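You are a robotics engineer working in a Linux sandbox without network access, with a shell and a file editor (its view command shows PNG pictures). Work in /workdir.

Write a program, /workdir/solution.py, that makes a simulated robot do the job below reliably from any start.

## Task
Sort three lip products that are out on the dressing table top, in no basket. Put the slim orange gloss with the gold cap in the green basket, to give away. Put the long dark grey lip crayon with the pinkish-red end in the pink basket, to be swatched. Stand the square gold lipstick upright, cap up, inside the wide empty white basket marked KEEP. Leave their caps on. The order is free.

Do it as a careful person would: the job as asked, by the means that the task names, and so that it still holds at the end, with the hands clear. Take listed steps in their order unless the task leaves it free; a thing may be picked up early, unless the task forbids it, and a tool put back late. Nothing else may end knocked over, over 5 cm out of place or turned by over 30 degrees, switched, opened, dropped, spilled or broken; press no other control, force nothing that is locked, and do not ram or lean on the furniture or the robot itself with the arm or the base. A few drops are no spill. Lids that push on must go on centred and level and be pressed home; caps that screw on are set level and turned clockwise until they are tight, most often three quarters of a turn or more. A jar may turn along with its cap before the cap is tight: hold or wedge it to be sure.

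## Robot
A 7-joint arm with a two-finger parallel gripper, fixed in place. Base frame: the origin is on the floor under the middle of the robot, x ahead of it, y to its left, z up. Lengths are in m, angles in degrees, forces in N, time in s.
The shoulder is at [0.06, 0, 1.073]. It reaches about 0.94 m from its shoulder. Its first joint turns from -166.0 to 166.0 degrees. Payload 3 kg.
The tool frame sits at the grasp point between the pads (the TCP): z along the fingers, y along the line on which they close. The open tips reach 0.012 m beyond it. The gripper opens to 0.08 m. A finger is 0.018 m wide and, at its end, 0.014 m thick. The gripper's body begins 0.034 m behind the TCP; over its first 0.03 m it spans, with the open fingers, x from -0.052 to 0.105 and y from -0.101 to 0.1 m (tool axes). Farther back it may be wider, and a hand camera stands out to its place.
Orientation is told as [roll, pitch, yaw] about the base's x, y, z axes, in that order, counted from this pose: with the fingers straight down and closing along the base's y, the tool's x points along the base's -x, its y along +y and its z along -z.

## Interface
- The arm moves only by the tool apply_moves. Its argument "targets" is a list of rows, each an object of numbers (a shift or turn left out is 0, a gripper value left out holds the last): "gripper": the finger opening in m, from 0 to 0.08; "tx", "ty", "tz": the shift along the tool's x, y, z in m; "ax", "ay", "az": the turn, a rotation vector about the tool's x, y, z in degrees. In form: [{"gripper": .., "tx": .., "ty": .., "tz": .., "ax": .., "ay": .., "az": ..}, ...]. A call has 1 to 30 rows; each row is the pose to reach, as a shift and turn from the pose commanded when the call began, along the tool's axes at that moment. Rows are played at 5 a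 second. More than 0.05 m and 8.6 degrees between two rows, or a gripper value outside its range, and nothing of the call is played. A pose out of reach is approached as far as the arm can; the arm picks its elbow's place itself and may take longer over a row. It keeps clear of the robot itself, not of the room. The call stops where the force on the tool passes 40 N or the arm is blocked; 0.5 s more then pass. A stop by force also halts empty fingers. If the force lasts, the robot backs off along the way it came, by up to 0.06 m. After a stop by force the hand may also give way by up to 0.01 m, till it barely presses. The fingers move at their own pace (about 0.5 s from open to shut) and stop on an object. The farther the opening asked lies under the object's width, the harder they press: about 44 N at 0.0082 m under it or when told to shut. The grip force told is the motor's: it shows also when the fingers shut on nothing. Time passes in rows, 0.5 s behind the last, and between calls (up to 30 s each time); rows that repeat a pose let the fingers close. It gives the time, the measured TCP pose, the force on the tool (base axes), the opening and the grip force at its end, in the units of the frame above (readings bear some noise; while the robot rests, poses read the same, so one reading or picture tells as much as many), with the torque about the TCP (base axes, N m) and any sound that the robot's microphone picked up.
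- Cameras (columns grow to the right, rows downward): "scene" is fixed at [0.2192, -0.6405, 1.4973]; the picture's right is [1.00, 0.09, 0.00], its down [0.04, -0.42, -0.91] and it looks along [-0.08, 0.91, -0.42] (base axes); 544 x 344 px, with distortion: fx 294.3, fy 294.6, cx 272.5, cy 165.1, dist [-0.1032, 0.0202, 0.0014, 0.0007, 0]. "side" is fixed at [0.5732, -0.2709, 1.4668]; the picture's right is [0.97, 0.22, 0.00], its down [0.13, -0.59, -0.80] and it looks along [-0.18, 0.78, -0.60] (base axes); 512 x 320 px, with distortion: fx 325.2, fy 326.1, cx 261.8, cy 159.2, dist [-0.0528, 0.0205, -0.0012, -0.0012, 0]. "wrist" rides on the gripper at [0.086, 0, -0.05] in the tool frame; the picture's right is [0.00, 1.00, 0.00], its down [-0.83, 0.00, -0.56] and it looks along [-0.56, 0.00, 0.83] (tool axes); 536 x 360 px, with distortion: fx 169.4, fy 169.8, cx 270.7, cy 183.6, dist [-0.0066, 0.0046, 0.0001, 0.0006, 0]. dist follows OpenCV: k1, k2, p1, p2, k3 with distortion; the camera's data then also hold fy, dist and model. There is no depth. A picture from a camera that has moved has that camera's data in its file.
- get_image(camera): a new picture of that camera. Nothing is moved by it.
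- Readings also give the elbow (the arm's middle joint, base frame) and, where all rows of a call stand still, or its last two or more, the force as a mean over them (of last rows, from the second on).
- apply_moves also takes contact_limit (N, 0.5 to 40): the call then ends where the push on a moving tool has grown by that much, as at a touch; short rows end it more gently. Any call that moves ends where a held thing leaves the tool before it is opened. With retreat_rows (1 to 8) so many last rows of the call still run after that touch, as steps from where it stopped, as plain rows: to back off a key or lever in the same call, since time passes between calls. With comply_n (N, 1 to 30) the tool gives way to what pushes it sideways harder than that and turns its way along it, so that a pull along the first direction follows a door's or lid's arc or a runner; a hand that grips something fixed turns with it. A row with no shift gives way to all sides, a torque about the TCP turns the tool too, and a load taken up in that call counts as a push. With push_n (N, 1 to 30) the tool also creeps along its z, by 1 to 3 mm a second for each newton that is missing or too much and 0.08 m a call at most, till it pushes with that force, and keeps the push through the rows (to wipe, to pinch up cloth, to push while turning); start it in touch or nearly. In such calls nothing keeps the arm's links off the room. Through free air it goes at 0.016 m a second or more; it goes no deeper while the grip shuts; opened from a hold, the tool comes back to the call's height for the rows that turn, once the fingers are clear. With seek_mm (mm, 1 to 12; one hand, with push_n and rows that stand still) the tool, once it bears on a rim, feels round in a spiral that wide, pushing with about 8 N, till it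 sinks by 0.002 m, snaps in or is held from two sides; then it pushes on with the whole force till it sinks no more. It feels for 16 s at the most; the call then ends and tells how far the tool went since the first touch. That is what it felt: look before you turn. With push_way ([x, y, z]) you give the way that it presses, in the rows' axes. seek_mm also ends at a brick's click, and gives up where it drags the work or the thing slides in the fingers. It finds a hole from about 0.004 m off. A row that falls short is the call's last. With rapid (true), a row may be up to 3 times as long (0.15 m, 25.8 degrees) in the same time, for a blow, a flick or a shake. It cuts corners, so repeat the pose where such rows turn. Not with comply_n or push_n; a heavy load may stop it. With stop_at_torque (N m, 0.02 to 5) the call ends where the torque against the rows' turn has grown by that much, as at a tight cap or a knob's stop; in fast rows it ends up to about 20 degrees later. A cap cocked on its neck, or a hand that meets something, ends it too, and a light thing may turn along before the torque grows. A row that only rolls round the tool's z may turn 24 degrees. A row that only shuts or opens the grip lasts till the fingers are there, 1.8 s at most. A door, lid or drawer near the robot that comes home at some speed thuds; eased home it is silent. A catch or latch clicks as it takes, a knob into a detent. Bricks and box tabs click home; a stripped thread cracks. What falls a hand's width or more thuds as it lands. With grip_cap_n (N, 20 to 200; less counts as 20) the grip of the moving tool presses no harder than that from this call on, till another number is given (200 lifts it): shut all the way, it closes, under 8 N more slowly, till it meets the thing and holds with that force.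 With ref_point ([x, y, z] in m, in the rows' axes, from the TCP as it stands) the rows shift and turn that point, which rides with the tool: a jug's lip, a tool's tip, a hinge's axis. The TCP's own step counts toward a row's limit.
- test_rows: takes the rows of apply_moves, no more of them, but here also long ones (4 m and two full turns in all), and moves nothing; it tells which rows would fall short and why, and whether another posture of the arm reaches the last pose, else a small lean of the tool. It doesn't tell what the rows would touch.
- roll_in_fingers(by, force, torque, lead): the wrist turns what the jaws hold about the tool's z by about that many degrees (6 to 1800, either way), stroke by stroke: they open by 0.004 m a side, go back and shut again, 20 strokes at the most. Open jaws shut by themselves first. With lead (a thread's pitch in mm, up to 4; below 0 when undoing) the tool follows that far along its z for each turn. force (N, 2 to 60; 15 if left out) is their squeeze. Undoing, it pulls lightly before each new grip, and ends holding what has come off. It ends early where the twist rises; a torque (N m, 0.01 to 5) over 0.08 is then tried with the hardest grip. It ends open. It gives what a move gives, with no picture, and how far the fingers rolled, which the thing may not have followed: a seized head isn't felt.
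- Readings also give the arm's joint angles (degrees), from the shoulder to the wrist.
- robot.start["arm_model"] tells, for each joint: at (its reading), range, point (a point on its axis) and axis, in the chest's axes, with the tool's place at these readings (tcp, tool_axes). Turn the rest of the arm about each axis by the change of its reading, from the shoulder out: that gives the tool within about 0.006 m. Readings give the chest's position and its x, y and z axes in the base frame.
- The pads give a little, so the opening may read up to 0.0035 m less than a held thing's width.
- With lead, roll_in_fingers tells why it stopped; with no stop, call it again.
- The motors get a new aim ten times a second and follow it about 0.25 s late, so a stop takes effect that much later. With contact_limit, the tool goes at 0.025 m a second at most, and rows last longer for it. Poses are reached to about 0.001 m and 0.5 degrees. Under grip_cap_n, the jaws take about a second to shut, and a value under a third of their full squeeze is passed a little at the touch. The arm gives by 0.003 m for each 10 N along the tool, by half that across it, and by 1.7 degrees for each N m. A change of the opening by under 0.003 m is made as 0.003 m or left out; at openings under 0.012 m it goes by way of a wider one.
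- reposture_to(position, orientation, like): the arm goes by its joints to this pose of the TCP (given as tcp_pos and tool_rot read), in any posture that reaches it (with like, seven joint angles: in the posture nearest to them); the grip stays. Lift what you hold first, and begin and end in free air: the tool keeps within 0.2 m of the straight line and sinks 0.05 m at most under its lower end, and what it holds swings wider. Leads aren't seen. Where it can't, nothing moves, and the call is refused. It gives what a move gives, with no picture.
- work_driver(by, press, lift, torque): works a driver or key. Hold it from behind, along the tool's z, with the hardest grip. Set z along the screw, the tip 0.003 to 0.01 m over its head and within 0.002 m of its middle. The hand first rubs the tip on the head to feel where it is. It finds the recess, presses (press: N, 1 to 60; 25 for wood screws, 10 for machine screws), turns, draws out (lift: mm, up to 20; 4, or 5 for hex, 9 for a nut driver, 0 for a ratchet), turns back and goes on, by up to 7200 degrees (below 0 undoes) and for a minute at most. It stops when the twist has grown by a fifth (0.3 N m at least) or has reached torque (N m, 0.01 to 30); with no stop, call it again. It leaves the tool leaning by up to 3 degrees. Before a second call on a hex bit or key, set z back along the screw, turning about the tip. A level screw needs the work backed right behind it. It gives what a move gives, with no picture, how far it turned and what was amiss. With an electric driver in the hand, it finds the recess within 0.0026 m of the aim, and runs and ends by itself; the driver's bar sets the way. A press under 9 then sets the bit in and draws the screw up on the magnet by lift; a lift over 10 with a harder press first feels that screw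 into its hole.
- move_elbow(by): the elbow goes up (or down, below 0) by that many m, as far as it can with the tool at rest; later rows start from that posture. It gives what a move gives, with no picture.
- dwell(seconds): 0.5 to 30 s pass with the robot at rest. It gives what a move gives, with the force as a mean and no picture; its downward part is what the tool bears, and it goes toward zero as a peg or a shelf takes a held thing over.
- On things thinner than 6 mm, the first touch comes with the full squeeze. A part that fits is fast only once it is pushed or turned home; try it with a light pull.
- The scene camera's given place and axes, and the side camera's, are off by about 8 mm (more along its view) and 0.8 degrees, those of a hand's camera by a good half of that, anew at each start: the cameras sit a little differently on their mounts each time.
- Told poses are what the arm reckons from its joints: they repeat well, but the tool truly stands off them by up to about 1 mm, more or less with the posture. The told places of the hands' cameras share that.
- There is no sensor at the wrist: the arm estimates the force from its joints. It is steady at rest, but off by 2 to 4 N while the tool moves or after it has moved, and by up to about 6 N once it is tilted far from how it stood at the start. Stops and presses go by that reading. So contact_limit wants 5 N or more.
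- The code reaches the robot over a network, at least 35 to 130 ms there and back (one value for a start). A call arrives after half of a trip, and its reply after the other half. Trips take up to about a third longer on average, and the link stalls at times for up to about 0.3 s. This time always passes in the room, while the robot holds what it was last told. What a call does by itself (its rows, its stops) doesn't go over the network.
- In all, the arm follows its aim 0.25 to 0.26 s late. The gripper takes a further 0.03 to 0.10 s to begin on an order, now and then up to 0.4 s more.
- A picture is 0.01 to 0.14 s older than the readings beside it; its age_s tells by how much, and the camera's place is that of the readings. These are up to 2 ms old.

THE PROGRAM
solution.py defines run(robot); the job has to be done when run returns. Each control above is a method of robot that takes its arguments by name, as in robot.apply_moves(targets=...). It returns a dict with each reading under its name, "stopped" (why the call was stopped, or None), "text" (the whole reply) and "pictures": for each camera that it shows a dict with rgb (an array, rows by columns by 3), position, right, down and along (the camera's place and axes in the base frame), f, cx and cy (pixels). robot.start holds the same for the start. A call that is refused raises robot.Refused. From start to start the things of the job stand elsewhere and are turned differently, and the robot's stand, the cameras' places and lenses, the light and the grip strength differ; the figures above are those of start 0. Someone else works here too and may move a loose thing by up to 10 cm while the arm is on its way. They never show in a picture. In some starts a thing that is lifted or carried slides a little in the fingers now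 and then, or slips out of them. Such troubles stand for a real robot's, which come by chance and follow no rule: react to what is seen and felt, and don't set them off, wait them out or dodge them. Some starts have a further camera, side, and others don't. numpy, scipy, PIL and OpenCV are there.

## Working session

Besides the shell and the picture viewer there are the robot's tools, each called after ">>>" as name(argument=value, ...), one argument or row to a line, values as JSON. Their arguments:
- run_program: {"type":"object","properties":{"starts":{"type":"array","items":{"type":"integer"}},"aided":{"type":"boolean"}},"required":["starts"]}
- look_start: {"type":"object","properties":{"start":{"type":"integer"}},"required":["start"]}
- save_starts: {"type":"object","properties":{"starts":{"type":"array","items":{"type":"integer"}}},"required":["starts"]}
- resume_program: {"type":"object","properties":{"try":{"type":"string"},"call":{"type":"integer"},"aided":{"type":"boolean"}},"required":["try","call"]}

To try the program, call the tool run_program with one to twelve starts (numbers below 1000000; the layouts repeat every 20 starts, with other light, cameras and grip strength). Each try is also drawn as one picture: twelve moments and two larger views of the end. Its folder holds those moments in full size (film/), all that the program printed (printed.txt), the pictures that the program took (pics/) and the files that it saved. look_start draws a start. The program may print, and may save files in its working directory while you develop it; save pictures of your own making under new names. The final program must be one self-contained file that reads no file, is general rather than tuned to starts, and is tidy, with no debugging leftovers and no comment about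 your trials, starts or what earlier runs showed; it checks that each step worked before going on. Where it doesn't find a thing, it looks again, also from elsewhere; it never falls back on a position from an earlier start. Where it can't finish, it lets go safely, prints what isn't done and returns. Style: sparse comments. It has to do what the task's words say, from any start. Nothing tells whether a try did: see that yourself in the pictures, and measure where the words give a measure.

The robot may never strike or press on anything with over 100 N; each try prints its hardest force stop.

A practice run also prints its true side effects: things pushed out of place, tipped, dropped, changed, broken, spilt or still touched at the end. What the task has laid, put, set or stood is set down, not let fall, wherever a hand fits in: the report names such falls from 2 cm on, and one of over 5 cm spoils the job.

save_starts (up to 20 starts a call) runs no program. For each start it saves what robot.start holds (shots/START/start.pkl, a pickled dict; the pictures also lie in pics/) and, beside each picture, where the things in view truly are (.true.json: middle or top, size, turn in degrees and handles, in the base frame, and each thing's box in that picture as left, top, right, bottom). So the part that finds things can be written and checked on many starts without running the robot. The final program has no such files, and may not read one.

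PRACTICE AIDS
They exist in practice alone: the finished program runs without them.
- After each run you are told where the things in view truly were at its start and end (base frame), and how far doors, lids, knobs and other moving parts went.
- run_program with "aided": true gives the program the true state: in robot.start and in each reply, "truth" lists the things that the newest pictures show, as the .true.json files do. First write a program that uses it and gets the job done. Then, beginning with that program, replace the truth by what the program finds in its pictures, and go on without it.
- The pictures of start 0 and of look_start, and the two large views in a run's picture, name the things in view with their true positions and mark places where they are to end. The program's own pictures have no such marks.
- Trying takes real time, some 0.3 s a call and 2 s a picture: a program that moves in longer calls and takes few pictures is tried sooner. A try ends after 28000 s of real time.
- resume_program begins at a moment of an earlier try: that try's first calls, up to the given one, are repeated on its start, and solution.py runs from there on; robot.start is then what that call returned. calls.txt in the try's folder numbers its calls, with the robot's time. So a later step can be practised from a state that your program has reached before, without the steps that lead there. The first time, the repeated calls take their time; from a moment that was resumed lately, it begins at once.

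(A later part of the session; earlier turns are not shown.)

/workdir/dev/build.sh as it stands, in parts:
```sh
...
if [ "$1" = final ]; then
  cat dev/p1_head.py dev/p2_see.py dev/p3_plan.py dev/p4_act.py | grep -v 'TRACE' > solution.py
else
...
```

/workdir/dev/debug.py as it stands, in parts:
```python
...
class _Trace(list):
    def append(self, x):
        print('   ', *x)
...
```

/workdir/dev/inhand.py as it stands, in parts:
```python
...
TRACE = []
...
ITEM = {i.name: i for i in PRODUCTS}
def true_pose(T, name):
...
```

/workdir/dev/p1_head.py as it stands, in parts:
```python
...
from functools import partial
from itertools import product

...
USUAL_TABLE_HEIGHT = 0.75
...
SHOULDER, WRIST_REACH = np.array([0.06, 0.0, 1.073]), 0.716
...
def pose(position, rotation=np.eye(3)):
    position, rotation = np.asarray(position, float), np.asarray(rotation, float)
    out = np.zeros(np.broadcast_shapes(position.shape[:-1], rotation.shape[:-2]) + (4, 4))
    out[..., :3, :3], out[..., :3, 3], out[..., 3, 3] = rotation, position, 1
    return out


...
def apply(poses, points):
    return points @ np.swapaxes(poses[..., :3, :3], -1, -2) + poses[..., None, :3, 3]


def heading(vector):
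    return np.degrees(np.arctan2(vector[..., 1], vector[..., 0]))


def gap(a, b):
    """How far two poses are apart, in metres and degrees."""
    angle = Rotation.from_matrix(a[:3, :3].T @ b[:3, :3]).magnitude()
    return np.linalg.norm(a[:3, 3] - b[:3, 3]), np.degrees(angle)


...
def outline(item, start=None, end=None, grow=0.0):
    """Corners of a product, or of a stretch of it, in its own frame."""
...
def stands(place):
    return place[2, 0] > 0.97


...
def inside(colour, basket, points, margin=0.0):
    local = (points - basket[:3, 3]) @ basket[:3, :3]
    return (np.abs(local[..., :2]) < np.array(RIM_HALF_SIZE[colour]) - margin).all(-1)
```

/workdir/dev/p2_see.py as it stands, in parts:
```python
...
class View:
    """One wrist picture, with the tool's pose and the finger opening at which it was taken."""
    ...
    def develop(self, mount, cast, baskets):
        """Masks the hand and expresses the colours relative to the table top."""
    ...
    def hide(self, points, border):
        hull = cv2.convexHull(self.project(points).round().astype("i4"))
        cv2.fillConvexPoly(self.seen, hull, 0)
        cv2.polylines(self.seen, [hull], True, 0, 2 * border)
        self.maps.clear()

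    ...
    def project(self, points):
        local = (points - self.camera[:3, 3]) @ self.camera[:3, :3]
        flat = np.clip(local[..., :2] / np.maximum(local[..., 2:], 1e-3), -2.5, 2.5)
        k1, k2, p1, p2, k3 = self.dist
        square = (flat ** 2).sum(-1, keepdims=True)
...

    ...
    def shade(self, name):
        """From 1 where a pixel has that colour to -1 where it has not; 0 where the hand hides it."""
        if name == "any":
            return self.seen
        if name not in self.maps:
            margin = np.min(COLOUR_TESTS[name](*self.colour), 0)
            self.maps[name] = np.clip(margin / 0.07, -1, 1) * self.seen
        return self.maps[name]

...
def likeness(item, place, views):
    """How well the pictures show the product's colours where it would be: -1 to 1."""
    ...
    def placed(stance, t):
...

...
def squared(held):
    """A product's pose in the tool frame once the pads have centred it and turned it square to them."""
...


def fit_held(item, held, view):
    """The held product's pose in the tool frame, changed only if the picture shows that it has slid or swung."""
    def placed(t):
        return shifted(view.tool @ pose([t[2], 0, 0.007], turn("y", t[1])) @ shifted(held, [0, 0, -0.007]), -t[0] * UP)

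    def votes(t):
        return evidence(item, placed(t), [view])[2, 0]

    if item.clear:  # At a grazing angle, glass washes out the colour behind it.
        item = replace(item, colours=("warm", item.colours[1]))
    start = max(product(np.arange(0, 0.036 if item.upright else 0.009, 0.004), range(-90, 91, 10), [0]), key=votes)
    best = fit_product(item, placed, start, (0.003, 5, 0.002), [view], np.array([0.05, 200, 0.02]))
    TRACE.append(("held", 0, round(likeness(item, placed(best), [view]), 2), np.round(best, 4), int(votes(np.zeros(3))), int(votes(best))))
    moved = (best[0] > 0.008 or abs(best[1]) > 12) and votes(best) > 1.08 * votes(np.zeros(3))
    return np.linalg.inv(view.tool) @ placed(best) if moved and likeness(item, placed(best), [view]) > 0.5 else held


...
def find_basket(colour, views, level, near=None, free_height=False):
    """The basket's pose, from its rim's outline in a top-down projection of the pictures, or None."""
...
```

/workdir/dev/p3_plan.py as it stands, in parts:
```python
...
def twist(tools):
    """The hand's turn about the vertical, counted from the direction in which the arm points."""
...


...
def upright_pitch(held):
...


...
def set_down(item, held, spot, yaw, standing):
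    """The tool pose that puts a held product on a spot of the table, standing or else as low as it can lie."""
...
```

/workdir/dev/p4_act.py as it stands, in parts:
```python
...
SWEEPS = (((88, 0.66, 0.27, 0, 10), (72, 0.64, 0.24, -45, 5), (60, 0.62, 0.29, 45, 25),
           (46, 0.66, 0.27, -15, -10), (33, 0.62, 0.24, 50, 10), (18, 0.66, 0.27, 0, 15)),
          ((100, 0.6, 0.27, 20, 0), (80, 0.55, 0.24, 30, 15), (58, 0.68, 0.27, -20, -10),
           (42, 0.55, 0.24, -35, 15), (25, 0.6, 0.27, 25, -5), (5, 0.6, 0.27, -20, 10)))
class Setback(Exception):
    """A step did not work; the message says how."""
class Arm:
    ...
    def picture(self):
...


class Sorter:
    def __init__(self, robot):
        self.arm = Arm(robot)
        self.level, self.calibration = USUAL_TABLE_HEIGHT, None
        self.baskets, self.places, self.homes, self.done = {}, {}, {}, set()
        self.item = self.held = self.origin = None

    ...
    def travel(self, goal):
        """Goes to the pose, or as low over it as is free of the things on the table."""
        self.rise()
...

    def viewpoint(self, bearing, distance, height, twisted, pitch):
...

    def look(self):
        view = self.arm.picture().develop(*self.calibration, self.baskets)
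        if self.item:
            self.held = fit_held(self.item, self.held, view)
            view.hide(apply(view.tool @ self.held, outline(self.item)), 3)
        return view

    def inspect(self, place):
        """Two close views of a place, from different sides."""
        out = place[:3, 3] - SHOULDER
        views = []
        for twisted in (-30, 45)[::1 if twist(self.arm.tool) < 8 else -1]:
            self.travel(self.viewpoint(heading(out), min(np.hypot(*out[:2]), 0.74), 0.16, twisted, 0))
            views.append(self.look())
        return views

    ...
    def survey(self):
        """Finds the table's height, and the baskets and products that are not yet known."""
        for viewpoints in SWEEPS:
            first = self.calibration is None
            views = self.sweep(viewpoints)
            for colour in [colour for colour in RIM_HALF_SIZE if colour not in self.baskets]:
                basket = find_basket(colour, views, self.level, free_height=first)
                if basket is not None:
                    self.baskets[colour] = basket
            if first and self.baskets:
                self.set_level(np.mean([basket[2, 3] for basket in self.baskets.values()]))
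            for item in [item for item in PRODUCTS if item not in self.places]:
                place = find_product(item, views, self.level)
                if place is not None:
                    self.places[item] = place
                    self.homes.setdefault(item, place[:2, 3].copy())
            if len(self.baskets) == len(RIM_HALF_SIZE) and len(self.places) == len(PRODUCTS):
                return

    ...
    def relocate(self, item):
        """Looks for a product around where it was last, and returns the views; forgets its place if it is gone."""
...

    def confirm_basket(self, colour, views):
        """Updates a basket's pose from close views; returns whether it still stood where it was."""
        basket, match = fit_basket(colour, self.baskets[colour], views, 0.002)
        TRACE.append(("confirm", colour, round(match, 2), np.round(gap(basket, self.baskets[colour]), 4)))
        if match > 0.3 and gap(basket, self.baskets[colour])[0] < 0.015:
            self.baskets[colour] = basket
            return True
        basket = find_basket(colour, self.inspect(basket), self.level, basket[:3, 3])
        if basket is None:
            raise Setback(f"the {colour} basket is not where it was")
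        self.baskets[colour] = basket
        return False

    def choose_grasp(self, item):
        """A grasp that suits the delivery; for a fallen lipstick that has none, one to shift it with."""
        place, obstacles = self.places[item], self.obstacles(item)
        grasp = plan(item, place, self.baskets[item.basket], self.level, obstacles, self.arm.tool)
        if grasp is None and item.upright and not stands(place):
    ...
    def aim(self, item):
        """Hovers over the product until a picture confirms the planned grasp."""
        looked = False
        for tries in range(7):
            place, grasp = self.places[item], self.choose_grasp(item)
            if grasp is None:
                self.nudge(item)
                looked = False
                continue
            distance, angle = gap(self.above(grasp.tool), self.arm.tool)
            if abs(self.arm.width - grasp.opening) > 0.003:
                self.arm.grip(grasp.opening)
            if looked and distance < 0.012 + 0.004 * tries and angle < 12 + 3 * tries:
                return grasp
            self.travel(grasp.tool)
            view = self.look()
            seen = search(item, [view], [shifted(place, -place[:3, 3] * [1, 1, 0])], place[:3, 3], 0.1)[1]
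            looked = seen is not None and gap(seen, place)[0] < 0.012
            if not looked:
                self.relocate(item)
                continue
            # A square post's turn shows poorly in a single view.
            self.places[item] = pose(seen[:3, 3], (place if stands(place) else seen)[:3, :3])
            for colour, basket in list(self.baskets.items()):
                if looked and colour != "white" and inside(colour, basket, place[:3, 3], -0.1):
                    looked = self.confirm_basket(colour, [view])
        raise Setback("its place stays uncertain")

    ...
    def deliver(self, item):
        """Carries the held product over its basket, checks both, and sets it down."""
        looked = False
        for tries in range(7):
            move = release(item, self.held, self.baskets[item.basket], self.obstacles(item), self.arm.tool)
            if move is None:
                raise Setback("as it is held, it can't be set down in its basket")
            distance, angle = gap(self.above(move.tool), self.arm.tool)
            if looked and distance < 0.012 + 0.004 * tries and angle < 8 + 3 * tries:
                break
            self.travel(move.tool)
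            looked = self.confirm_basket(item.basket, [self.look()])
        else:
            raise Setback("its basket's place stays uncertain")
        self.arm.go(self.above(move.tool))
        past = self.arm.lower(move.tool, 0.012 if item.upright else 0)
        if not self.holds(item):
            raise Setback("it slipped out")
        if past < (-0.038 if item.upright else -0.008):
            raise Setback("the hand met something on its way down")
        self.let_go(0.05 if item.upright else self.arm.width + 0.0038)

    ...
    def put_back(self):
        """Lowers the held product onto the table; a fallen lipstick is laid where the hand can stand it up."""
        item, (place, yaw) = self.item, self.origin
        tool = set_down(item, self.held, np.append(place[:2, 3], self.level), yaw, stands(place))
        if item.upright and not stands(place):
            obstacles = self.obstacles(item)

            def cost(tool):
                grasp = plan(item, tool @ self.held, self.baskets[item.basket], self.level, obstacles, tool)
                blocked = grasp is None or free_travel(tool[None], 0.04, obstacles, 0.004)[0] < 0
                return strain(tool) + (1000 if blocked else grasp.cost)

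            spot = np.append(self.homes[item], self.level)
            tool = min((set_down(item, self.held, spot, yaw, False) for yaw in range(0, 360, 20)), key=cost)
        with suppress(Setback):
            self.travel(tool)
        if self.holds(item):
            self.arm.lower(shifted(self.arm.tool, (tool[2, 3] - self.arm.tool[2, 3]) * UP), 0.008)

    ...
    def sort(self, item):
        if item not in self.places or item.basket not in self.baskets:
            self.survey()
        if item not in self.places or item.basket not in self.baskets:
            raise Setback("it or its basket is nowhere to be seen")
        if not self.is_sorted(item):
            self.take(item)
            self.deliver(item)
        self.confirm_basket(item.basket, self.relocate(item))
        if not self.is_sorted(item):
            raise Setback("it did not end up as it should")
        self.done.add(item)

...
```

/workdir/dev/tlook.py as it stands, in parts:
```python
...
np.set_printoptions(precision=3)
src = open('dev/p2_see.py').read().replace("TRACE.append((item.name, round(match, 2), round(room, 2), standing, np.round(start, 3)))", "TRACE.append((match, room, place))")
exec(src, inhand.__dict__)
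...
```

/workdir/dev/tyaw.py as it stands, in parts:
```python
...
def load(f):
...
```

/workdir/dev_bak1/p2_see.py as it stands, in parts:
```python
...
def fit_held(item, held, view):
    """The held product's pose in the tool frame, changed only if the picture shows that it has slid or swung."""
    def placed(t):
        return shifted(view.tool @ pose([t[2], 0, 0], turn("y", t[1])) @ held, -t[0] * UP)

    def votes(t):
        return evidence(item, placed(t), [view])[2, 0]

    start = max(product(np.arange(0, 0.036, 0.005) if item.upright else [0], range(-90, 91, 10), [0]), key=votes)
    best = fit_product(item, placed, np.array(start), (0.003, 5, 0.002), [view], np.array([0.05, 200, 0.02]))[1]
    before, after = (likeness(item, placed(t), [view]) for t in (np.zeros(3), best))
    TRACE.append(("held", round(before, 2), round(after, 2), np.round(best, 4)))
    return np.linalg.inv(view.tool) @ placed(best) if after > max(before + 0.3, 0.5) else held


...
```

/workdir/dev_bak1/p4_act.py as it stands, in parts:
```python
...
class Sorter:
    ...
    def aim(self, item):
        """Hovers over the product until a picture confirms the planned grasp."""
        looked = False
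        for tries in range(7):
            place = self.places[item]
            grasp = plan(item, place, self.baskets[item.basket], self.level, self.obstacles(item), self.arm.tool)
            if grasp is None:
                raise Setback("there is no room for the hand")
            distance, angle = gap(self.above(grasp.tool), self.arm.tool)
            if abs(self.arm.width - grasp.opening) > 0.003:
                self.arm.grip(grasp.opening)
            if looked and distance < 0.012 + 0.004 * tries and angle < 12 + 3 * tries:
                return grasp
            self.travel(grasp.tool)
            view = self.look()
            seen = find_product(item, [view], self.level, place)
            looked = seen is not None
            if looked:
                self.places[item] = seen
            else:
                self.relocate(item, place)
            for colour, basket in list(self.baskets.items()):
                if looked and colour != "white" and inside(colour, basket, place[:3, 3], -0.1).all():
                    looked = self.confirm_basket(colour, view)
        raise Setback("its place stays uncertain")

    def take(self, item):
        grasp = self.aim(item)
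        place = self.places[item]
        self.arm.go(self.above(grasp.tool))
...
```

```bash
cd /workdir && cat > dev/theld3.py <<'EOF'
import sys, time; sys.path.insert(0,'dev')
from inhand import *
import os
def cases():
    if os.path.exists('/tmp/held3.pkl'): return pickle.load(open('/tmp/held3.pkl','rb'))
    out = []
    for f in sorted(glob.glob('runs/01[4-9]*/log.pkl') + glob.glob('runs/02*/log.pkl')):
        D = pickle.load(open(f, 'rb')); first = None
        for k, o in enumerate(D['log']):
            if not o['item']: first = None
            if o['item'] and o['T']:
                first = o['held'] if first is None else first
                c, ax = true_pose(o['T'], o['item']); R = o['tool'][:3, :3]
                c = R.T @ (c - o['tool'][:3, 3]); ax = R.T @ ax
                if o['width'] < 0.008: continue
                out.append((f.split('/')[1], k, dict(o, held=first), D['calibration'], squared(pose(c, np.c_[ax, ax, ax]))))
    pickle.dump(out, open('/tmp/held3.pkl','wb')); return out
def d(p, h):
    a = np.degrees(np.arctan2(-p[2, 0], p[0, 0]) - np.arctan2(-h[2, 0], h[0, 0]))
    return np.array([(p[0, 3]-h[0, 3])*1e3, (p[2, 3]-h[2, 3])*1e3, (a + 180) % 360 - 180]).round()
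if __name__ == '__main__':
  n = 0
  for name, k, o, cal, true in cases():
    it = ITEM[o['item']]; h = o['held']
    if it.name.split()[-1][:2] not in sys.argv[1]: continue
    v = View(o['picture'], o['tool'], o['width']).develop(*cal, {})
    new = fit_held(it, h, v); t = TRACE[-1]; n += 1
    tr, out = d(true, h), d(new, h)
    if np.abs(tr).max() > 6 or out.any() or t[5] > float(sys.argv[2]) * t[4] or t[2] < 0.6:
        print(name[1:3], name[9:], k, o['item'].split()[-1][:2], 'x%4.0f a%4.0f' % (h[0, 3]*1e3, np.degrees(np.arctan2(-h[2, 0], h[0, 0]))), 'true', tr, 'fit', (t[3] * [1e3, 1, 1e3]).round(), 'out', out, t[2], t[4], t[5], 'BAD' if np.abs(tr - out).max() > 9 else '', flush=True)
  print(n, 'cases')
EOF
rm -f /tmp/held3.pkl; python3 -c "
import sys; sys.path.insert(0,'dev')
import theld3; print(len(theld3.cases()))"; (python3 dev/theld3.py li 1.05 > /tmp/li.txt &  python3 dev/theld3.py cr,gl 1.3 > /tmp/rod.txt; wait); cat /tmp/li.txt /tmp/rod.txt
```

```text
279
14 38 7 li x   3 a  99 true [ 0. -0. -0.] fit [ 3. -2. -0.] out [0. 0. 0.] 0.91 4034 4242 
14 41 7 li x   6 a 108 true [ 7. 28. -2.] fit [28. -3. -0.] out [ 8. 27. -3.] 0.84 689 2907 
14 41 8 li x   6 a 108 true [ 7. 27. -2.] fit [29. -1.  0.] out [ 7. 28. -1.] 0.87 702 2966 
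14 49 7 li x   3 a  99 true [1. 1. 0.] fit [ 2. -0. -0.] out [0. 0. 0.] 0.92 3713 3909 
15 60 16 li x -12 a  18 true [-0.  0. -0.] fit [-4.  6.  2.] out [0. 0. 0.] 0.67 1694 1822 
15 69 13 li x -12 a  18 true [ 2. -2.  1.] fit [-4.  5.  2.] out [0. 0. 0.] 0.7 1810 2015 
15 75 17 li x -12 a  18 true [ 1. -2.  1.] fit [-1.  7.  0.] out [0. 0. 0.] 0.86 1274 1632 
16 64 12 li x   2 a  99 true [-1.  1. -0.] fit [ 2. -2. -0.] out [0. 0. 0.] 0.92 3910 4107 
16 64 13 li x   2 a  99 true [0. 1. 0.] fit [ 3. -3. -0.] out [0. 0. 0.] 0.94 3866 4063 
16 78 12 li x   2 a  99 true [ 4. -5.  0.] fit [ 6. -2.  0.] out [0. 0. 0.] 0.98 4127 4410 
19 88 10 li x   6 a 108 true [15. 27. -9.] fit [34. -4.  1.] out [10. 32. -4.] 0.97 -12 4135 
19 88 11 li x   6 a 108 true [14. 27. -8.] fit [35. -2.  1.] out [ 9. 34. -2.] 0.98 -79 4068 
21 100 7 li x   3 a  99 true [0. 1. 0.] fit [ 21. -18.  -0.] out [ -0.  21. -18.] 0.86 1838 2629 BAD
21 100 8 li x   3 a  99 true [-1.  1.  0.] fit [ 4. -3. -0.] out [0. 0. 0.] 0.95 4026 4319 
21 100 12 li x   7 a 135 true [-1.  0.  0.] fit [  2. -16.  -0.] out [0. 0. 0.] 0.95 5007 5401 
22 200 7 li x   2 a  99 true [-4.  3.  1.] fit [ 5. -5. -0.] out [0. 0. 0.] 0.91 3810 4398 
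22 200 8 li x   2 a  99 true [-3.  3.  1.] fit [ 5. -5. -0.] out [0. 0. 0.] 0.91 3866 4360 
22 200 9 li x   2 a  99 true [-3.  3.  2.] fit [ 4. -4. -0.] out [0. 0. 0.] 0.89 3871 4366 
22 200 10 li x   2 a  99 true [-3.  3.  2.] fit [ 4. -4. -0.] out [0. 0. 0.] 0.9 3908 4385 
22 200 11 li x   2 a  99 true [-2.  3.  1.] fit [ 3. -3. -0.] out [0. 0. 0.] 0.86 3838 4189 
22 200 12 li x   2 a  99 true [-2.  3.  2.] fit [ 4. -3. -0.] out [0. 0. 0.] 0.87 3888 4290 
22 200 13 li x   2 a  99 true [-3.  3.  2.] fit [ 5. -5. -0.] out [0. 0. 0.] 0.91 3864 4371 
22 203 7 li x   2 a  99 true [-1.  0.  0.] fit [ 3. -4. -0.] out [0. 0. 0.] 0.95 3919 4292 
22 203 8 li x   2 a  99 true [-0.  1. -0.] fit [ 3. -3.  0.] out [0. 0. 0.] 0.94 3948 4269 
22 203 9 li x   2 a  99 true [-0.  0.  0.] fit [ 3. -3.  0.] out [0. 0. 0.] 0.95 3948 4237 
22 203 10 li x   2 a  99 true [ 0.  0. -0.] fit [ 3. -4.  0.] out [0. 0. 0.] 0.95 3956 4243 
22 203 11 li x   2 a  99 true [-0.  0.  0.] fit [ 3. -3. -0.] out [0. 0. 0.] 0.92 3893 4155 
22 203 12 li x   2 a  99 true [-1.  1. -0.] fit [ 3. -4. -0.] out [0. 0. 0.] 0.93 3895 4209 
22 203 13 li x   2 a  99 true [0. 1. 0.] fit [ 3. -3. -0.] out [0. 0. 0.] 0.93 3918 4206 
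22 205 7 li x   3 a  99 true [ 4. 31. -2.] fit [30. -3. -0.] out [ 4. 30. -3.] 0.9 94 2923 
22 205 8 li x   3 a  99 true [ 4. 30. -3.] fit [31. -3. -0.] out [ 4. 30. -3.] 0.91 45 2943 
22 205 9 li x   3 a  99 true [ 4. 30. -3.] fit [31. -3. -0.] out [ 4. 31. -3.] 0.92 103 2981 
22 205 10 li x   3 a  99 true [ 4. 31. -3.] fit [32. -2. -1.] out [ 4. 31. -2.] 0.9 98 2898 
22 205 11 li x   3 a  99 true [ 4. 30. -4.] fit [30. -3. -0.] out [ 4. 30. -3.] 0.88 211 2839 
22 205 12 li x   3 a  99 true [ 4. 30. -3.] fit [31. -3. -1.] out [ 4. 30. -3.] 0.9 124 2874 
22 205 13 li x   3 a  99 true [ 4. 30. -4.] fit [30. -3. -1.] out [ 4. 30. -3.] 0.88 53 2852 
22 205 14 li x   3 a  99 true [ 4. 30. -3.] fit [31. -2. -0.] out [ 3. 31. -2.] 0.91 58 2900 
118 cases
16 61 31 gl x -14 a-162 true [-2.  1.  1.] fit [ 4. 12.  0.] out [ 2.  7. 12.] 0.87 396 522 BAD
16 61 32 gl x -14 a-162 true [-3.  1.  0.] fit [ 5. 13.  0.] out [ 2.  8. 13.] 0.92 357 551 BAD
17 80 17 gl x -15 a  18 true [13. 17. 50.] fit [10. 49.  0.] out [10. 20. 49.] 0.97 996 1898 
18 81 25 gl x -16 a-171 true [-4.  3.  9.] fit [-1.  9. -0.] out [0. 0. 0.] 0.66 438 795 
18 84 14 cr x  -1 a 171 true [  2.  -0. -11.] fit [ 1.  0. -0.] out [0. 0. 0.] 0.83 3236 3340 BAD
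22 200 17 cr x -21 a-162 true [2. 2. 0.] fit [3. 1. 0.] out [0. 0. 0.] 0.87 1390 1864 
22 200 18 cr x -21 a-162 true [3. 1. 1.] fit [3. 1. 1.] out [0. 0. 0.] 0.77 1090 1610 
22 201 24 gl x -14 a-162 true [-3.  0. -0.] fit [ 5. 11.  0.] out [0. 0. 0.] 0.93 593 836 
22 201 25 gl x -14 a-162 true [-2.  0. -0.] fit [ 5. 10.  0.] out [0. 0. 0.] 0.92 562 825 
22 203 27 gl x -16 a-171 true [-2. -0.  0.] fit [-0. -0. -0.] out [0. 0. 0.] 0.46 664 686 
22 204 20 cr x  -1 a 171 true [ 1. -1. -0.] fit [ 9. 13. -1.] out [-0.  9. 13.] 0.76 2955 3440 BAD
22 205 21 cr x  -1 a 171 true [-1. -0.  0.] fit [ 9. 11. -2.] out [-1.  9. 11.] 0.75 2788 3071 BAD
22 205 27 gl x   2 a-162 true [-2.  8. -0.] fit [ 7. -1.  0.] out [0. 0. 0.] 0.84 1281 1828 
22 205 28 gl x   2 a-162 true [-2.  7. -1.] fit [ 7. -1. -0.] out [0. 0. 0.] 0.76 1148 1624 
22 205 29 gl x   2 a-162 true [-2.  7. -1.] fit [ 6. -0.  0.] out [0. 0. 0.] 0.85 1453 1897 
22 208 39 gl x   2 a-162 true [-2.  0.  0.] fit [ 9. 60.  1.] out [-0.  7. 60.] 0.61 1126 1488 BAD
22 209 21 cr x  -0 a-171 true [ 2.  1. 10.] fit [4. 1. 0.] out [0. 0. 0.] 0.91 2854 3581 BAD
22 209 22 cr x  -0 a-171 true [ 2.  1. 10.] fit [5. 1. 1.] out [0. 0. 0.] 0.81 2446 3208 BAD
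22 209 23 cr x  -0 a-171 true [1. 1. 9.] fit [5. 1. 0.] out [0. 0. 0.] 0.79 2567 3084 
22 209 24 cr x  -0 a-171 true [2. 1. 9.] fit [ 5.  1. -0.] out [0. 0. 0.] 0.71 2616 2812 
22 209 25 cr x  -0 a-171 true [1. 2. 9.] fit [5. 1. 0.] out [0. 0. 0.] 0.79 2396 3064 
161 cases
```

```bash
cd /workdir && cat > dev/vheld.py <<'EOF'
import sys; sys.path.insert(0,'dev')
from theld3 import *
want = [tuple(a.split(':')) for a in sys.argv[1:]]
tiles = []
C = cases()
for run, kk in want:
    name, k, o, cal, true = next(c for c in C if c[0].endswith('start' + run) and c[1] == int(kk))
    it = ITEM[o['item']]; h = o['held']
    v = View(o['picture'], o['tool'], o['width']).develop(*cal, {})
    new = fit_held(it, h, v)
    cols = ('warm', it.colours[1]) if it.clear else it.colours
    s = 2
    ims = [o['picture']['rgb']] + [np.dstack([(v.shade(c) * 127 + 128).astype('u1')] * 3) for c in cols]
    row = []
    for i, im in enumerate(ims):
        im = cv2.resize(im, None, fx=s, fy=s, interpolation=cv2.INTER_LINEAR)
        for p, col in ((true, (0, 255, 0)), (new, (255, 0, 255))) if i else ():
            for st in ((None, it.split), (it.split, None)):
                cv2.polylines(im, [cv2.convexHull(((v.project(apply(v.tool @ p, outline(it, *st))) + 0.5) * s).astype('i4'))], True, col, 1)
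        row.append(im[110 * s:360 * s, 232 * s:308 * s])
    tiles.append(np.hstack(row + [np.zeros((250 * s, 10, 3), 'u1')]))
while len(tiles) % 3: tiles.append(tiles[0] * 0)
cv2.imwrite('/tmp/a.png', np.vstack([np.hstack(tiles[i:i + 3]) for i in range(0, len(tiles), 3)])[..., ::-1])
EOF
python3 dev/vheld.py 204:20 205:21 208:39 61:31 201:24 203:27
```

```text
(no output)
```

View /tmp/a.png

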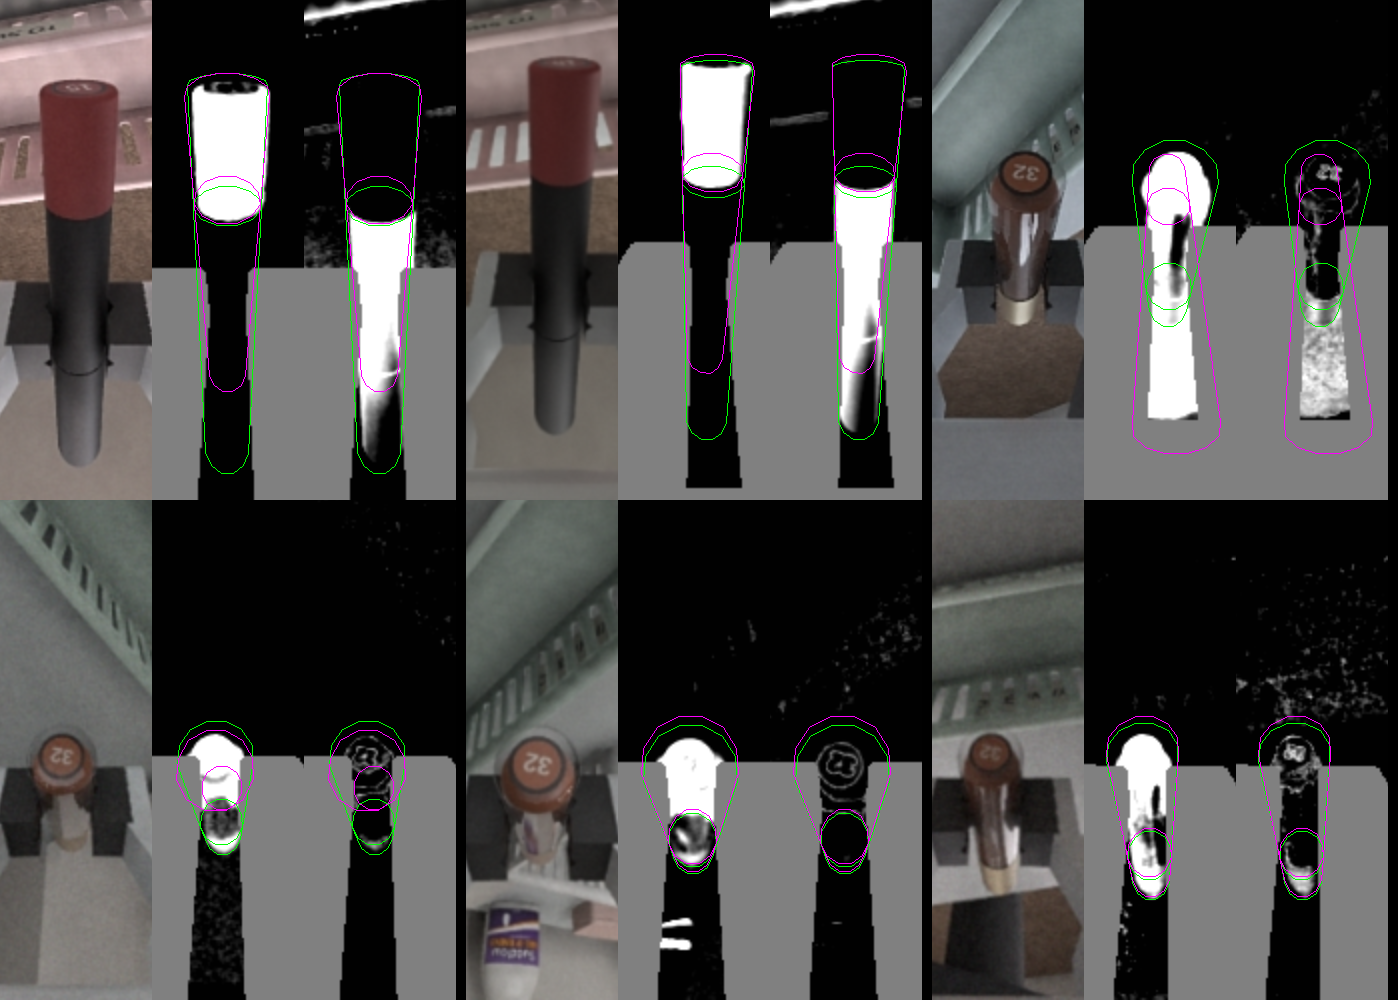

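```bash
cd /workdir && mkdir -p dev/bak1 && cp dev/p?_*.py dev/bak1/ && python3 - <<'EOF'
import re
p='dev/p2_see.py'; s=open(p).read()
s=s.replace('''            self.maps[name] = np.clip(margin / 0.07, -1, 1) * self.seen
''','''            glint = (self.log.max(2) > np.log(254)) & (name == "gold")
            self.maps[name] = np.clip(margin / 0.07, glint - 1, 1) * self.seen
''')
s=s.replace('''"""From 1 where a pixel has that colour to -1 where it has not; 0 where the hand hides it."""''','''"""From 1 where a pixel has that colour to -1 where it has not; 0 where the hand or a glint hides it."""''')
s=s.replace('''int(votes(np.zeros(3))), int(votes(best))))''','''int(votes(np.zeros(3))), int(votes(best)), round(likeness(item, placed(np.zeros(3)), [view]), 2)))''')
open(p,'w').write(s)
EOF
sed -i 's/out, t\[2\], t\[4\], t\[5\],/out, t[6], t[2], t[4], t[5],/' dev/theld3.py; (python3 dev/theld3.py li 1.12 > /tmp/li.txt &  python3 dev/theld3.py cr,gl 1.4 > /tmp/rod.txt; wait); cat /tmp/li.txt /tmp/rod.txt; python3 dev/vheld.py 100:7 100:12 75:17 200:7 205:7 60:16
```

```text
14 41 7 li x   6 a 108 true [ 7. 28. -2.] fit [28. -3. -0.] out [ 8. 27. -3.] 0.14 0.84 689 2907 
14 41 8 li x   6 a 108 true [ 7. 27. -2.] fit [29. -1.  0.] out [ 7. 28. -1.] 0.15 0.87 702 2966 
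15 75 17 li x -12 a  18 true [ 1. -2.  1.] fit [-1.  7.  0.] out [0. 0. 0.] 0.53 0.86 1274 1632 
19 88 10 li x   6 a 108 true [15. 27. -9.] fit [34. -4.  1.] out [10. 32. -4.] -0.0 0.97 -12 4135 
19 88 11 li x   6 a 108 true [14. 27. -8.] fit [35. -2.  1.] out [ 9. 34. -2.] -0.01 0.98 -79 4068 
21 100 7 li x   3 a  99 true [0. 1. 0.] fit [ 4. -3. -0.] out [0. 0. 0.] 0.55 0.69 2718 3124 
22 200 7 li x   2 a  99 true [-4.  3.  1.] fit [ 5. -5. -0.] out [0. 0. 0.] 0.7 0.91 3810 4398 
22 200 8 li x   2 a  99 true [-3.  3.  1.] fit [ 5. -5. -0.] out [0. 0. 0.] 0.71 0.91 3866 4360 
22 200 9 li x   2 a  99 true [-3.  3.  2.] fit [ 4. -4. -0.] out [0. 0. 0.] 0.72 0.89 3871 4366 
22 200 10 li x   2 a  99 true [-3.  3.  2.] fit [ 4. -4. -0.] out [0. 0. 0.] 0.73 0.9 3908 4385 
22 200 13 li x   2 a  99 true [-3.  3.  2.] fit [ 5. -5. -0.] out [0. 0. 0.] 0.72 0.91 3864 4371 
22 205 7 li x   3 a  99 true [ 4. 31. -2.] fit [30. -3. -0.] out [ 4. 30. -3.] 0.02 0.9 94 2923 
22 205 8 li x   3 a  99 true [ 4. 30. -3.] fit [31. -3. -0.] out [ 4. 30. -3.] 0.01 0.91 45 2943 
22 205 9 li x   3 a  99 true [ 4. 30. -3.] fit [31. -3. -0.] out [ 4. 31. -3.] 0.02 0.92 103 2981 
22 205 10 li x   3 a  99 true [ 4. 31. -3.] fit [32. -2. -1.] out [ 4. 31. -2.] 0.02 0.9 98 2898 
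22 205 11 li x   3 a  99 true [ 4. 30. -4.] fit [30. -3. -0.] out [ 4. 30. -3.] 0.04 0.88 211 2839 
22 205 12 li x   3 a  99 true [ 4. 30. -3.] fit [31. -3. -1.] out [ 4. 30. -3.] 0.02 0.9 124 2874 
22 205 13 li x   3 a  99 true [ 4. 30. -4.] fit [30. -3. -1.] out [ 4. 30. -3.] 0.01 0.88 53 2852 
22 205 14 li x   3 a  99 true [ 4. 30. -3.] fit [31. -2. -0.] out [ 3. 31. -2.] 0.01 0.91 58 2900 
118 cases
16 61 31 gl x -14 a-162 true [-2.  1.  1.] fit [ 4. 12.  0.] out [ 2.  7. 12.] 0.35 0.87 396 522 BAD
16 61 32 gl x -14 a-162 true [-3.  1.  0.] fit [ 5. 13.  0.] out [ 2.  8. 13.] 0.33 0.92 357 551 BAD
17 80 17 gl x -15 a  18 true [13. 17. 50.] fit [10. 49.  0.] out [10. 20. 49.] 0.75 0.97 996 1898 
18 81 25 gl x -16 a-171 true [-4.  3.  9.] fit [-1.  9. -0.] out [0. 0. 0.] 0.27 0.66 438 795 
18 84 14 cr x  -1 a 171 true [  2.  -0. -11.] fit [ 1.  0. -0.] out [0. 0. 0.] 0.79 0.83 3236 3340 BAD
22 200 18 cr x -21 a-162 true [3. 1. 1.] fit [3. 1. 1.] out [0. 0. 0.] 0.53 0.77 1090 1610 
22 201 24 gl x -14 a-162 true [-3.  0. -0.] fit [ 5. 11.  0.] out [0. 0. 0.] 0.41 0.93 593 836 
22 201 25 gl x -14 a-162 true [-2.  0. -0.] fit [ 5. 10.  0.] out [0. 0. 0.] 0.39 0.92 562 825 
22 203 27 gl x -16 a-171 true [-2. -0.  0.] fit [-0. -0. -0.] out [0. 0. 0.] 0.45 0.46 664 686 
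22 204 20 cr x  -1 a 171 true [ 1. -1. -0.] fit [ 9. 13. -1.] out [-0.  9. 13.] 0.55 0.76 2955 3440 BAD
22 205 21 cr x  -1 a 171 true [-1. -0.  0.] fit [ 9. 11. -2.] out [-1.  9. 11.] 0.58 0.75 2788 3071 BAD
22 205 27 gl x   2 a-162 true [-2.  8. -0.] fit [ 7. -1.  0.] out [0. 0. 0.] 0.6 0.84 1281 1828 
22 205 28 gl x   2 a-162 true [-2.  7. -1.] fit [ 7. -1. -0.] out [0. 0. 0.] 0.54 0.76 1148 1624 
22 205 29 gl x   2 a-162 true [-2.  7. -1.] fit [ 6. -0.  0.] out [0. 0. 0.] 0.67 0.85 1453 1897 
22 208 39 gl x   2 a-162 true [-2.  0.  0.] fit [ 9. 60.  1.] out [-0.  7. 60.] 0.61 0.61 1126 1488 BAD
22 209 21 cr x  -0 a-171 true [ 2.  1. 10.] fit [4. 1. 0.] out [0. 0. 0.] 0.69 0.91 2854 3581 BAD
22 209 22 cr x  -0 a-171 true [ 2.  1. 10.] fit [5. 1. 1.] out [0. 0. 0.] 0.59 0.81 2446 3208 BAD
22 209 23 cr x  -0 a-171 true [1. 1. 9.] fit [5. 1. 0.] out [0. 0. 0.] 0.62 0.79 2567 3084 
22 209 24 cr x  -0 a-171 true [2. 1. 9.] fit [ 5.  1. -0.] out [0. 0. 0.] 0.62 0.71 2616 2812 
22 209 25 cr x  -0 a-171 true [1. 2. 9.] fit [5. 1. 0.] out [0. 0. 0.] 0.59 0.79 2396 3064 
161 cases
```

View /tmp/a.png

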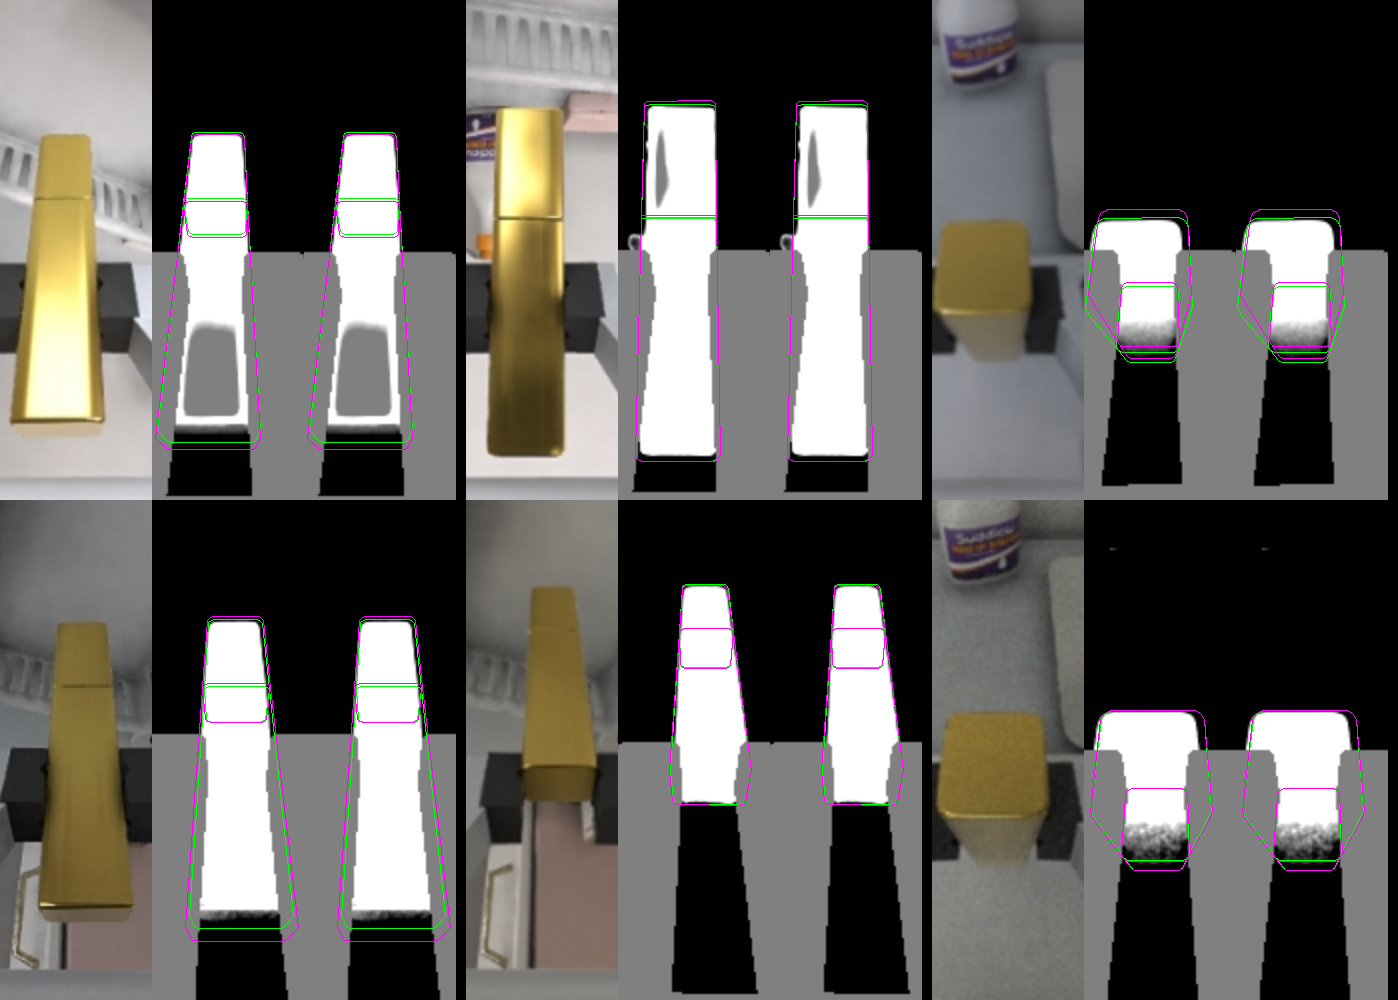

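```bash
cd /workdir && python3 - <<'EOF'
def sub(p, *pairs):
    s = open(p).read()
    for a, b in pairs:
        assert s.count(a) == 1, (p, a, s.count(a))
        s = s.replace(a, b)
    open(p, 'w').write(s)

sub('dev/p1_head.py', ('from itertools import product', 'from itertools import cycle, islice, product'))
sub('dev/p2_see.py',
('''    moved = (best[0] > 0.008 or abs(best[1]) > 12) and votes(best) > 1.08 * votes(np.zeros(3))
''', '''    before, after = (likeness(item, placed(t), [view]) for t in (np.zeros(3), best))
    moved = (best[0] > 0.01 or abs(best[1]) > 15) and votes(best) > 1.08 * votes(np.zeros(3))
'''),
('''if moved and likeness(item, placed(best), [view]) > 0.5 else held''', '''if moved and after > max(before + 0.05, 0.5) else held'''))
sub('dev/p4_act.py',
('''        self.level, self.calibration = USUAL_TABLE_HEIGHT, None
''', '''        self.level, self.calibration, self.sweeps = USUAL_TABLE_HEIGHT, None, cycle(SWEEPS)
'''),
('''        for viewpoints in SWEEPS:
''', '''        for viewpoints in islice(self.sweeps, len(SWEEPS)):
'''),
('''    def look(self):
        view = self.arm.picture().develop(*self.calibration, self.baskets)
        if self.item:
            self.held = fit_held(self.item, self.held, view)
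            view.hide(apply(view.tool @ self.held, outline(self.item)), 3)
        return view
''', '''    def hover(self, place, twisted):
        out = place[:3, 3] - SHOULDER
        self.travel(self.viewpoint(heading(out), min(np.hypot(*out[:2]), 0.74), 0.16, twisted, 0))

    def look(self):
        """A view, with the held product masked; if that seems to have shifted, a view from another side decides."""
        view = self.arm.picture().develop(*self.calibration, self.baskets)
        if self.item:
            if fit_held(self.item, self.held, view) is not self.held:
                self.hover(view.tool, twist(view.tool) + (40 if twist(view.tool) < 45 else -40))
                self.held = fit_held(self.item, self.held, self.arm.picture().develop(*self.calibration, self.baskets))
                self.travel(view.tool)
            view.hide(apply(view.tool @ self.held, outline(self.item)), 3)
        return view
'''),
('''        out = place[:3, 3] - SHOULDER
        views = []
        for twisted in (-30, 45)[::1 if twist(self.arm.tool) < 8 else -1]:
            self.travel(self.viewpoint(heading(out), min(np.hypot(*out[:2]), 0.74), 0.16, twisted, 0))
''', '''        views = []
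        for twisted in (-30, 45)[::1 if twist(self.arm.tool) < 8 else -1]:
            self.hover(place, twisted)
'''),
('''    def confirm_basket(self, colour, views):
        """Updates a basket's pose from close views; returns whether it still stood where it was."""
''', '''    def confirm_basket(self, colour, views, steady):
        """Updates a basket's pose from close views; returns False if it had to look elsewhere for that.

        `steady` collects what a second look found unmoved, so that a poor view raises no new doubt about it.
        """
'''),
('''            return True
        basket = find_basket(colour, self.inspect(basket), self.level, basket[:3, 3])
        if basket is None:
            raise Setback(f"the {colour} basket is not where it was")
        self.baskets[colour] = basket
        return False
''', '''            return True
        if colour in steady:
            return True
        basket = find_basket(colour, self.inspect(basket), self.level, basket[:3, 3])
        if basket is None:
            raise Setback(f"the {colour} basket is not where it was")
        if gap(basket, self.baskets[colour])[0] < 0.015:
            steady.add(colour)
        self.baskets[colour] = basket
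        return False
'''),
('''        """Hovers over the product until a picture confirms the planned grasp."""
        looked = False
''', '''        """Hovers over the product until a picture confirms the planned grasp."""
        looked, steady = False, set()
'''),
('''            if not looked:
                self.relocate(item)
                continue
            # A square post's turn shows poorly in a single view.
            self.places[item] = pose(seen[:3, 3], (place if stands(place) else seen)[:3, :3])
            for colour, basket in list(self.baskets.items()):
                if looked and colour != "white" and inside(colour, basket, place[:3, 3], -0.1):
                    looked = self.confirm_basket(colour, [view])
''', '''            if looked:
                self.places[item] = seen
            elif item in steady:
                looked = True
            else:
                self.relocate(item)
                if gap(self.places[item], place)[0] < 0.012:
                    steady.add(item)
            for colour, basket in list(self.baskets.items()):
                if looked and colour != "white" and inside(colour, basket, place[:3, 3], -0.1):
                    looked = self.confirm_basket(colour, [view], steady)
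'''),
('''        """Carries the held product over its basket, checks both, and sets it down."""
        looked = False
''', '''        """Carries the held product over its basket, checks both, and sets it down."""
        looked, steady = False, set()
'''),
('''self.confirm_basket(item.basket, [self.look()])''', '''self.confirm_basket(item.basket, [self.look()], steady)'''),
('''self.confirm_basket(item.basket, self.relocate(item))''', '''self.confirm_basket(item.basket, self.relocate(item), set())'''),
('''        tool = set_down(item, self.held, np.append(place[:2, 3], self.level), yaw, stands(place))
        if item.upright and not stands(place):
''', '''        standing = stands(place) and abs(upright_pitch(self.held)) < 45
        tool = set_down(item, self.held, np.append(place[:2, 3], self.level), yaw, standing)
        if item.upright and not standing:
'''),
)
EOF
(python3 dev/theld3.py li 1.5 > /tmp/li.txt &  python3 dev/theld3.py cr,gl 2 > /tmp/rod.txt; wait); cat /tmp/li.txt /tmp/rod.txt | grep -v '22 205 [0-9]* li' ; cat dev/tall.py
```

```text
14 41 7 li x   6 a 108 true [ 7. 28. -2.] fit [28. -3. -0.] out [ 8. 27. -3.] 0.14 0.84 689 2907 
14 41 8 li x   6 a 108 true [ 7. 27. -2.] fit [29. -1.  0.] out [ 7. 28. -1.] 0.15 0.87 702 2966 
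19 88 10 li x   6 a 108 true [15. 27. -9.] fit [34. -4.  1.] out [10. 32. -4.] -0.0 0.97 -12 4135 
19 88 11 li x   6 a 108 true [14. 27. -8.] fit [35. -2.  1.] out [ 9. 34. -2.] -0.01 0.98 -79 4068 
118 cases
17 80 17 gl x -15 a  18 true [13. 17. 50.] fit [10. 49.  0.] out [10. 20. 49.] 0.75 0.97 996 1898 
18 81 25 gl x -16 a-171 true [-4.  3.  9.] fit [-1.  9. -0.] out [0. 0. 0.] 0.27 0.66 438 795 
18 84 14 cr x  -1 a 171 true [  2.  -0. -11.] fit [ 1.  0. -0.] out [0. 0. 0.] 0.79 0.83 3236 3340 BAD
22 203 27 gl x -16 a-171 true [-2. -0.  0.] fit [-0. -0. -0.] out [0. 0. 0.] 0.45 0.46 664 686 
22 205 27 gl x   2 a-162 true [-2.  8. -0.] fit [ 7. -1.  0.] out [0. 0. 0.] 0.6 0.84 1281 1828 
22 205 28 gl x   2 a-162 true [-2.  7. -1.] fit [ 7. -1. -0.] out [0. 0. 0.] 0.54 0.76 1148 1624 
22 205 29 gl x   2 a-162 true [-2.  7. -1.] fit [ 6. -0.  0.] out [0. 0. 0.] 0.67 0.85 1453 1897 
22 209 21 cr x  -0 a-171 true [ 2.  1. 10.] fit [4. 1. 0.] out [0. 0. 0.] 0.69 0.91 2854 3581 BAD
22 209 22 cr x  -0 a-171 true [ 2.  1. 10.] fit [5. 1. 1.] out [0. 0. 0.] 0.59 0.81 2446 3208 BAD
22 209 23 cr x  -0 a-171 true [1. 1. 9.] fit [5. 1. 0.] out [0. 0. 0.] 0.62 0.79 2567 3084 
22 209 24 cr x  -0 a-171 true [2. 1. 9.] fit [ 5.  1. -0.] out [0. 0. 0.] 0.62 0.71 2616 2812 
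22 209 25 cr x  -0 a-171 true [1. 2. 9.] fit [5. 1. 0.] out [0. 0. 0.] 0.59 0.79 2396 3064 
161 cases
# every logged inspect pair / sweep: find each product and compare with the truth
import sys, re; sys.path.insert(0,'dev')
from tfind import *
for f in sorted(glob.glob('runs/%s/trace.txt' % sys.argv[1])):
    D = pickle.load(open(f.replace('trace.txt', 'log.pkl'), 'rb')); lines = open(f).read().splitlines(); out = []
    jobs = [(it, list(range(6)), None) for it in PRODUCTS]
    for i, l in enumerate(lines):
        if l.startswith('>> relocate'):
            ks = [int(m.split()[-1]) for m in lines[i:i+14] if ' picture ' in m][:2]
            if len(ks) == 2: jobs.append((ITEM[l[12:]], ks, 0.22))
    for it, ks, w in jobs[:9]:
        c, ax = true_pose(D['log'][ks[-1]]['T'], it.name); TRACE.clear()
        p = find_product(it, views(D, ks), 0.75, *([c, w] if w else []))
        T = [t for t in TRACE if t[0] == it.name]
        good = [t for t in T if np.linalg.norm(t[4] - c) < 0.015]; bad = [t for t in T if np.linalg.norm(t[4] - c) > 0.06 and min(t[1:3]) > 0.1]
        out.append('%s%s %s %.2f/%.2f%s' % (it.name.split()[-1][:2], '' if w else 'S', 'NONE' if p is None else '%.0f' % (1e3*np.linalg.norm(p[:3, 3] - c)), *max([t[1:3] for t in good], default=(0, 0)), ' !%.2f/%.2f' % max([t[1:3] for t in bad], key=sum) if bad else ''))
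    print(f.split('/')[1], ' | '.join(out), flush=True)
```

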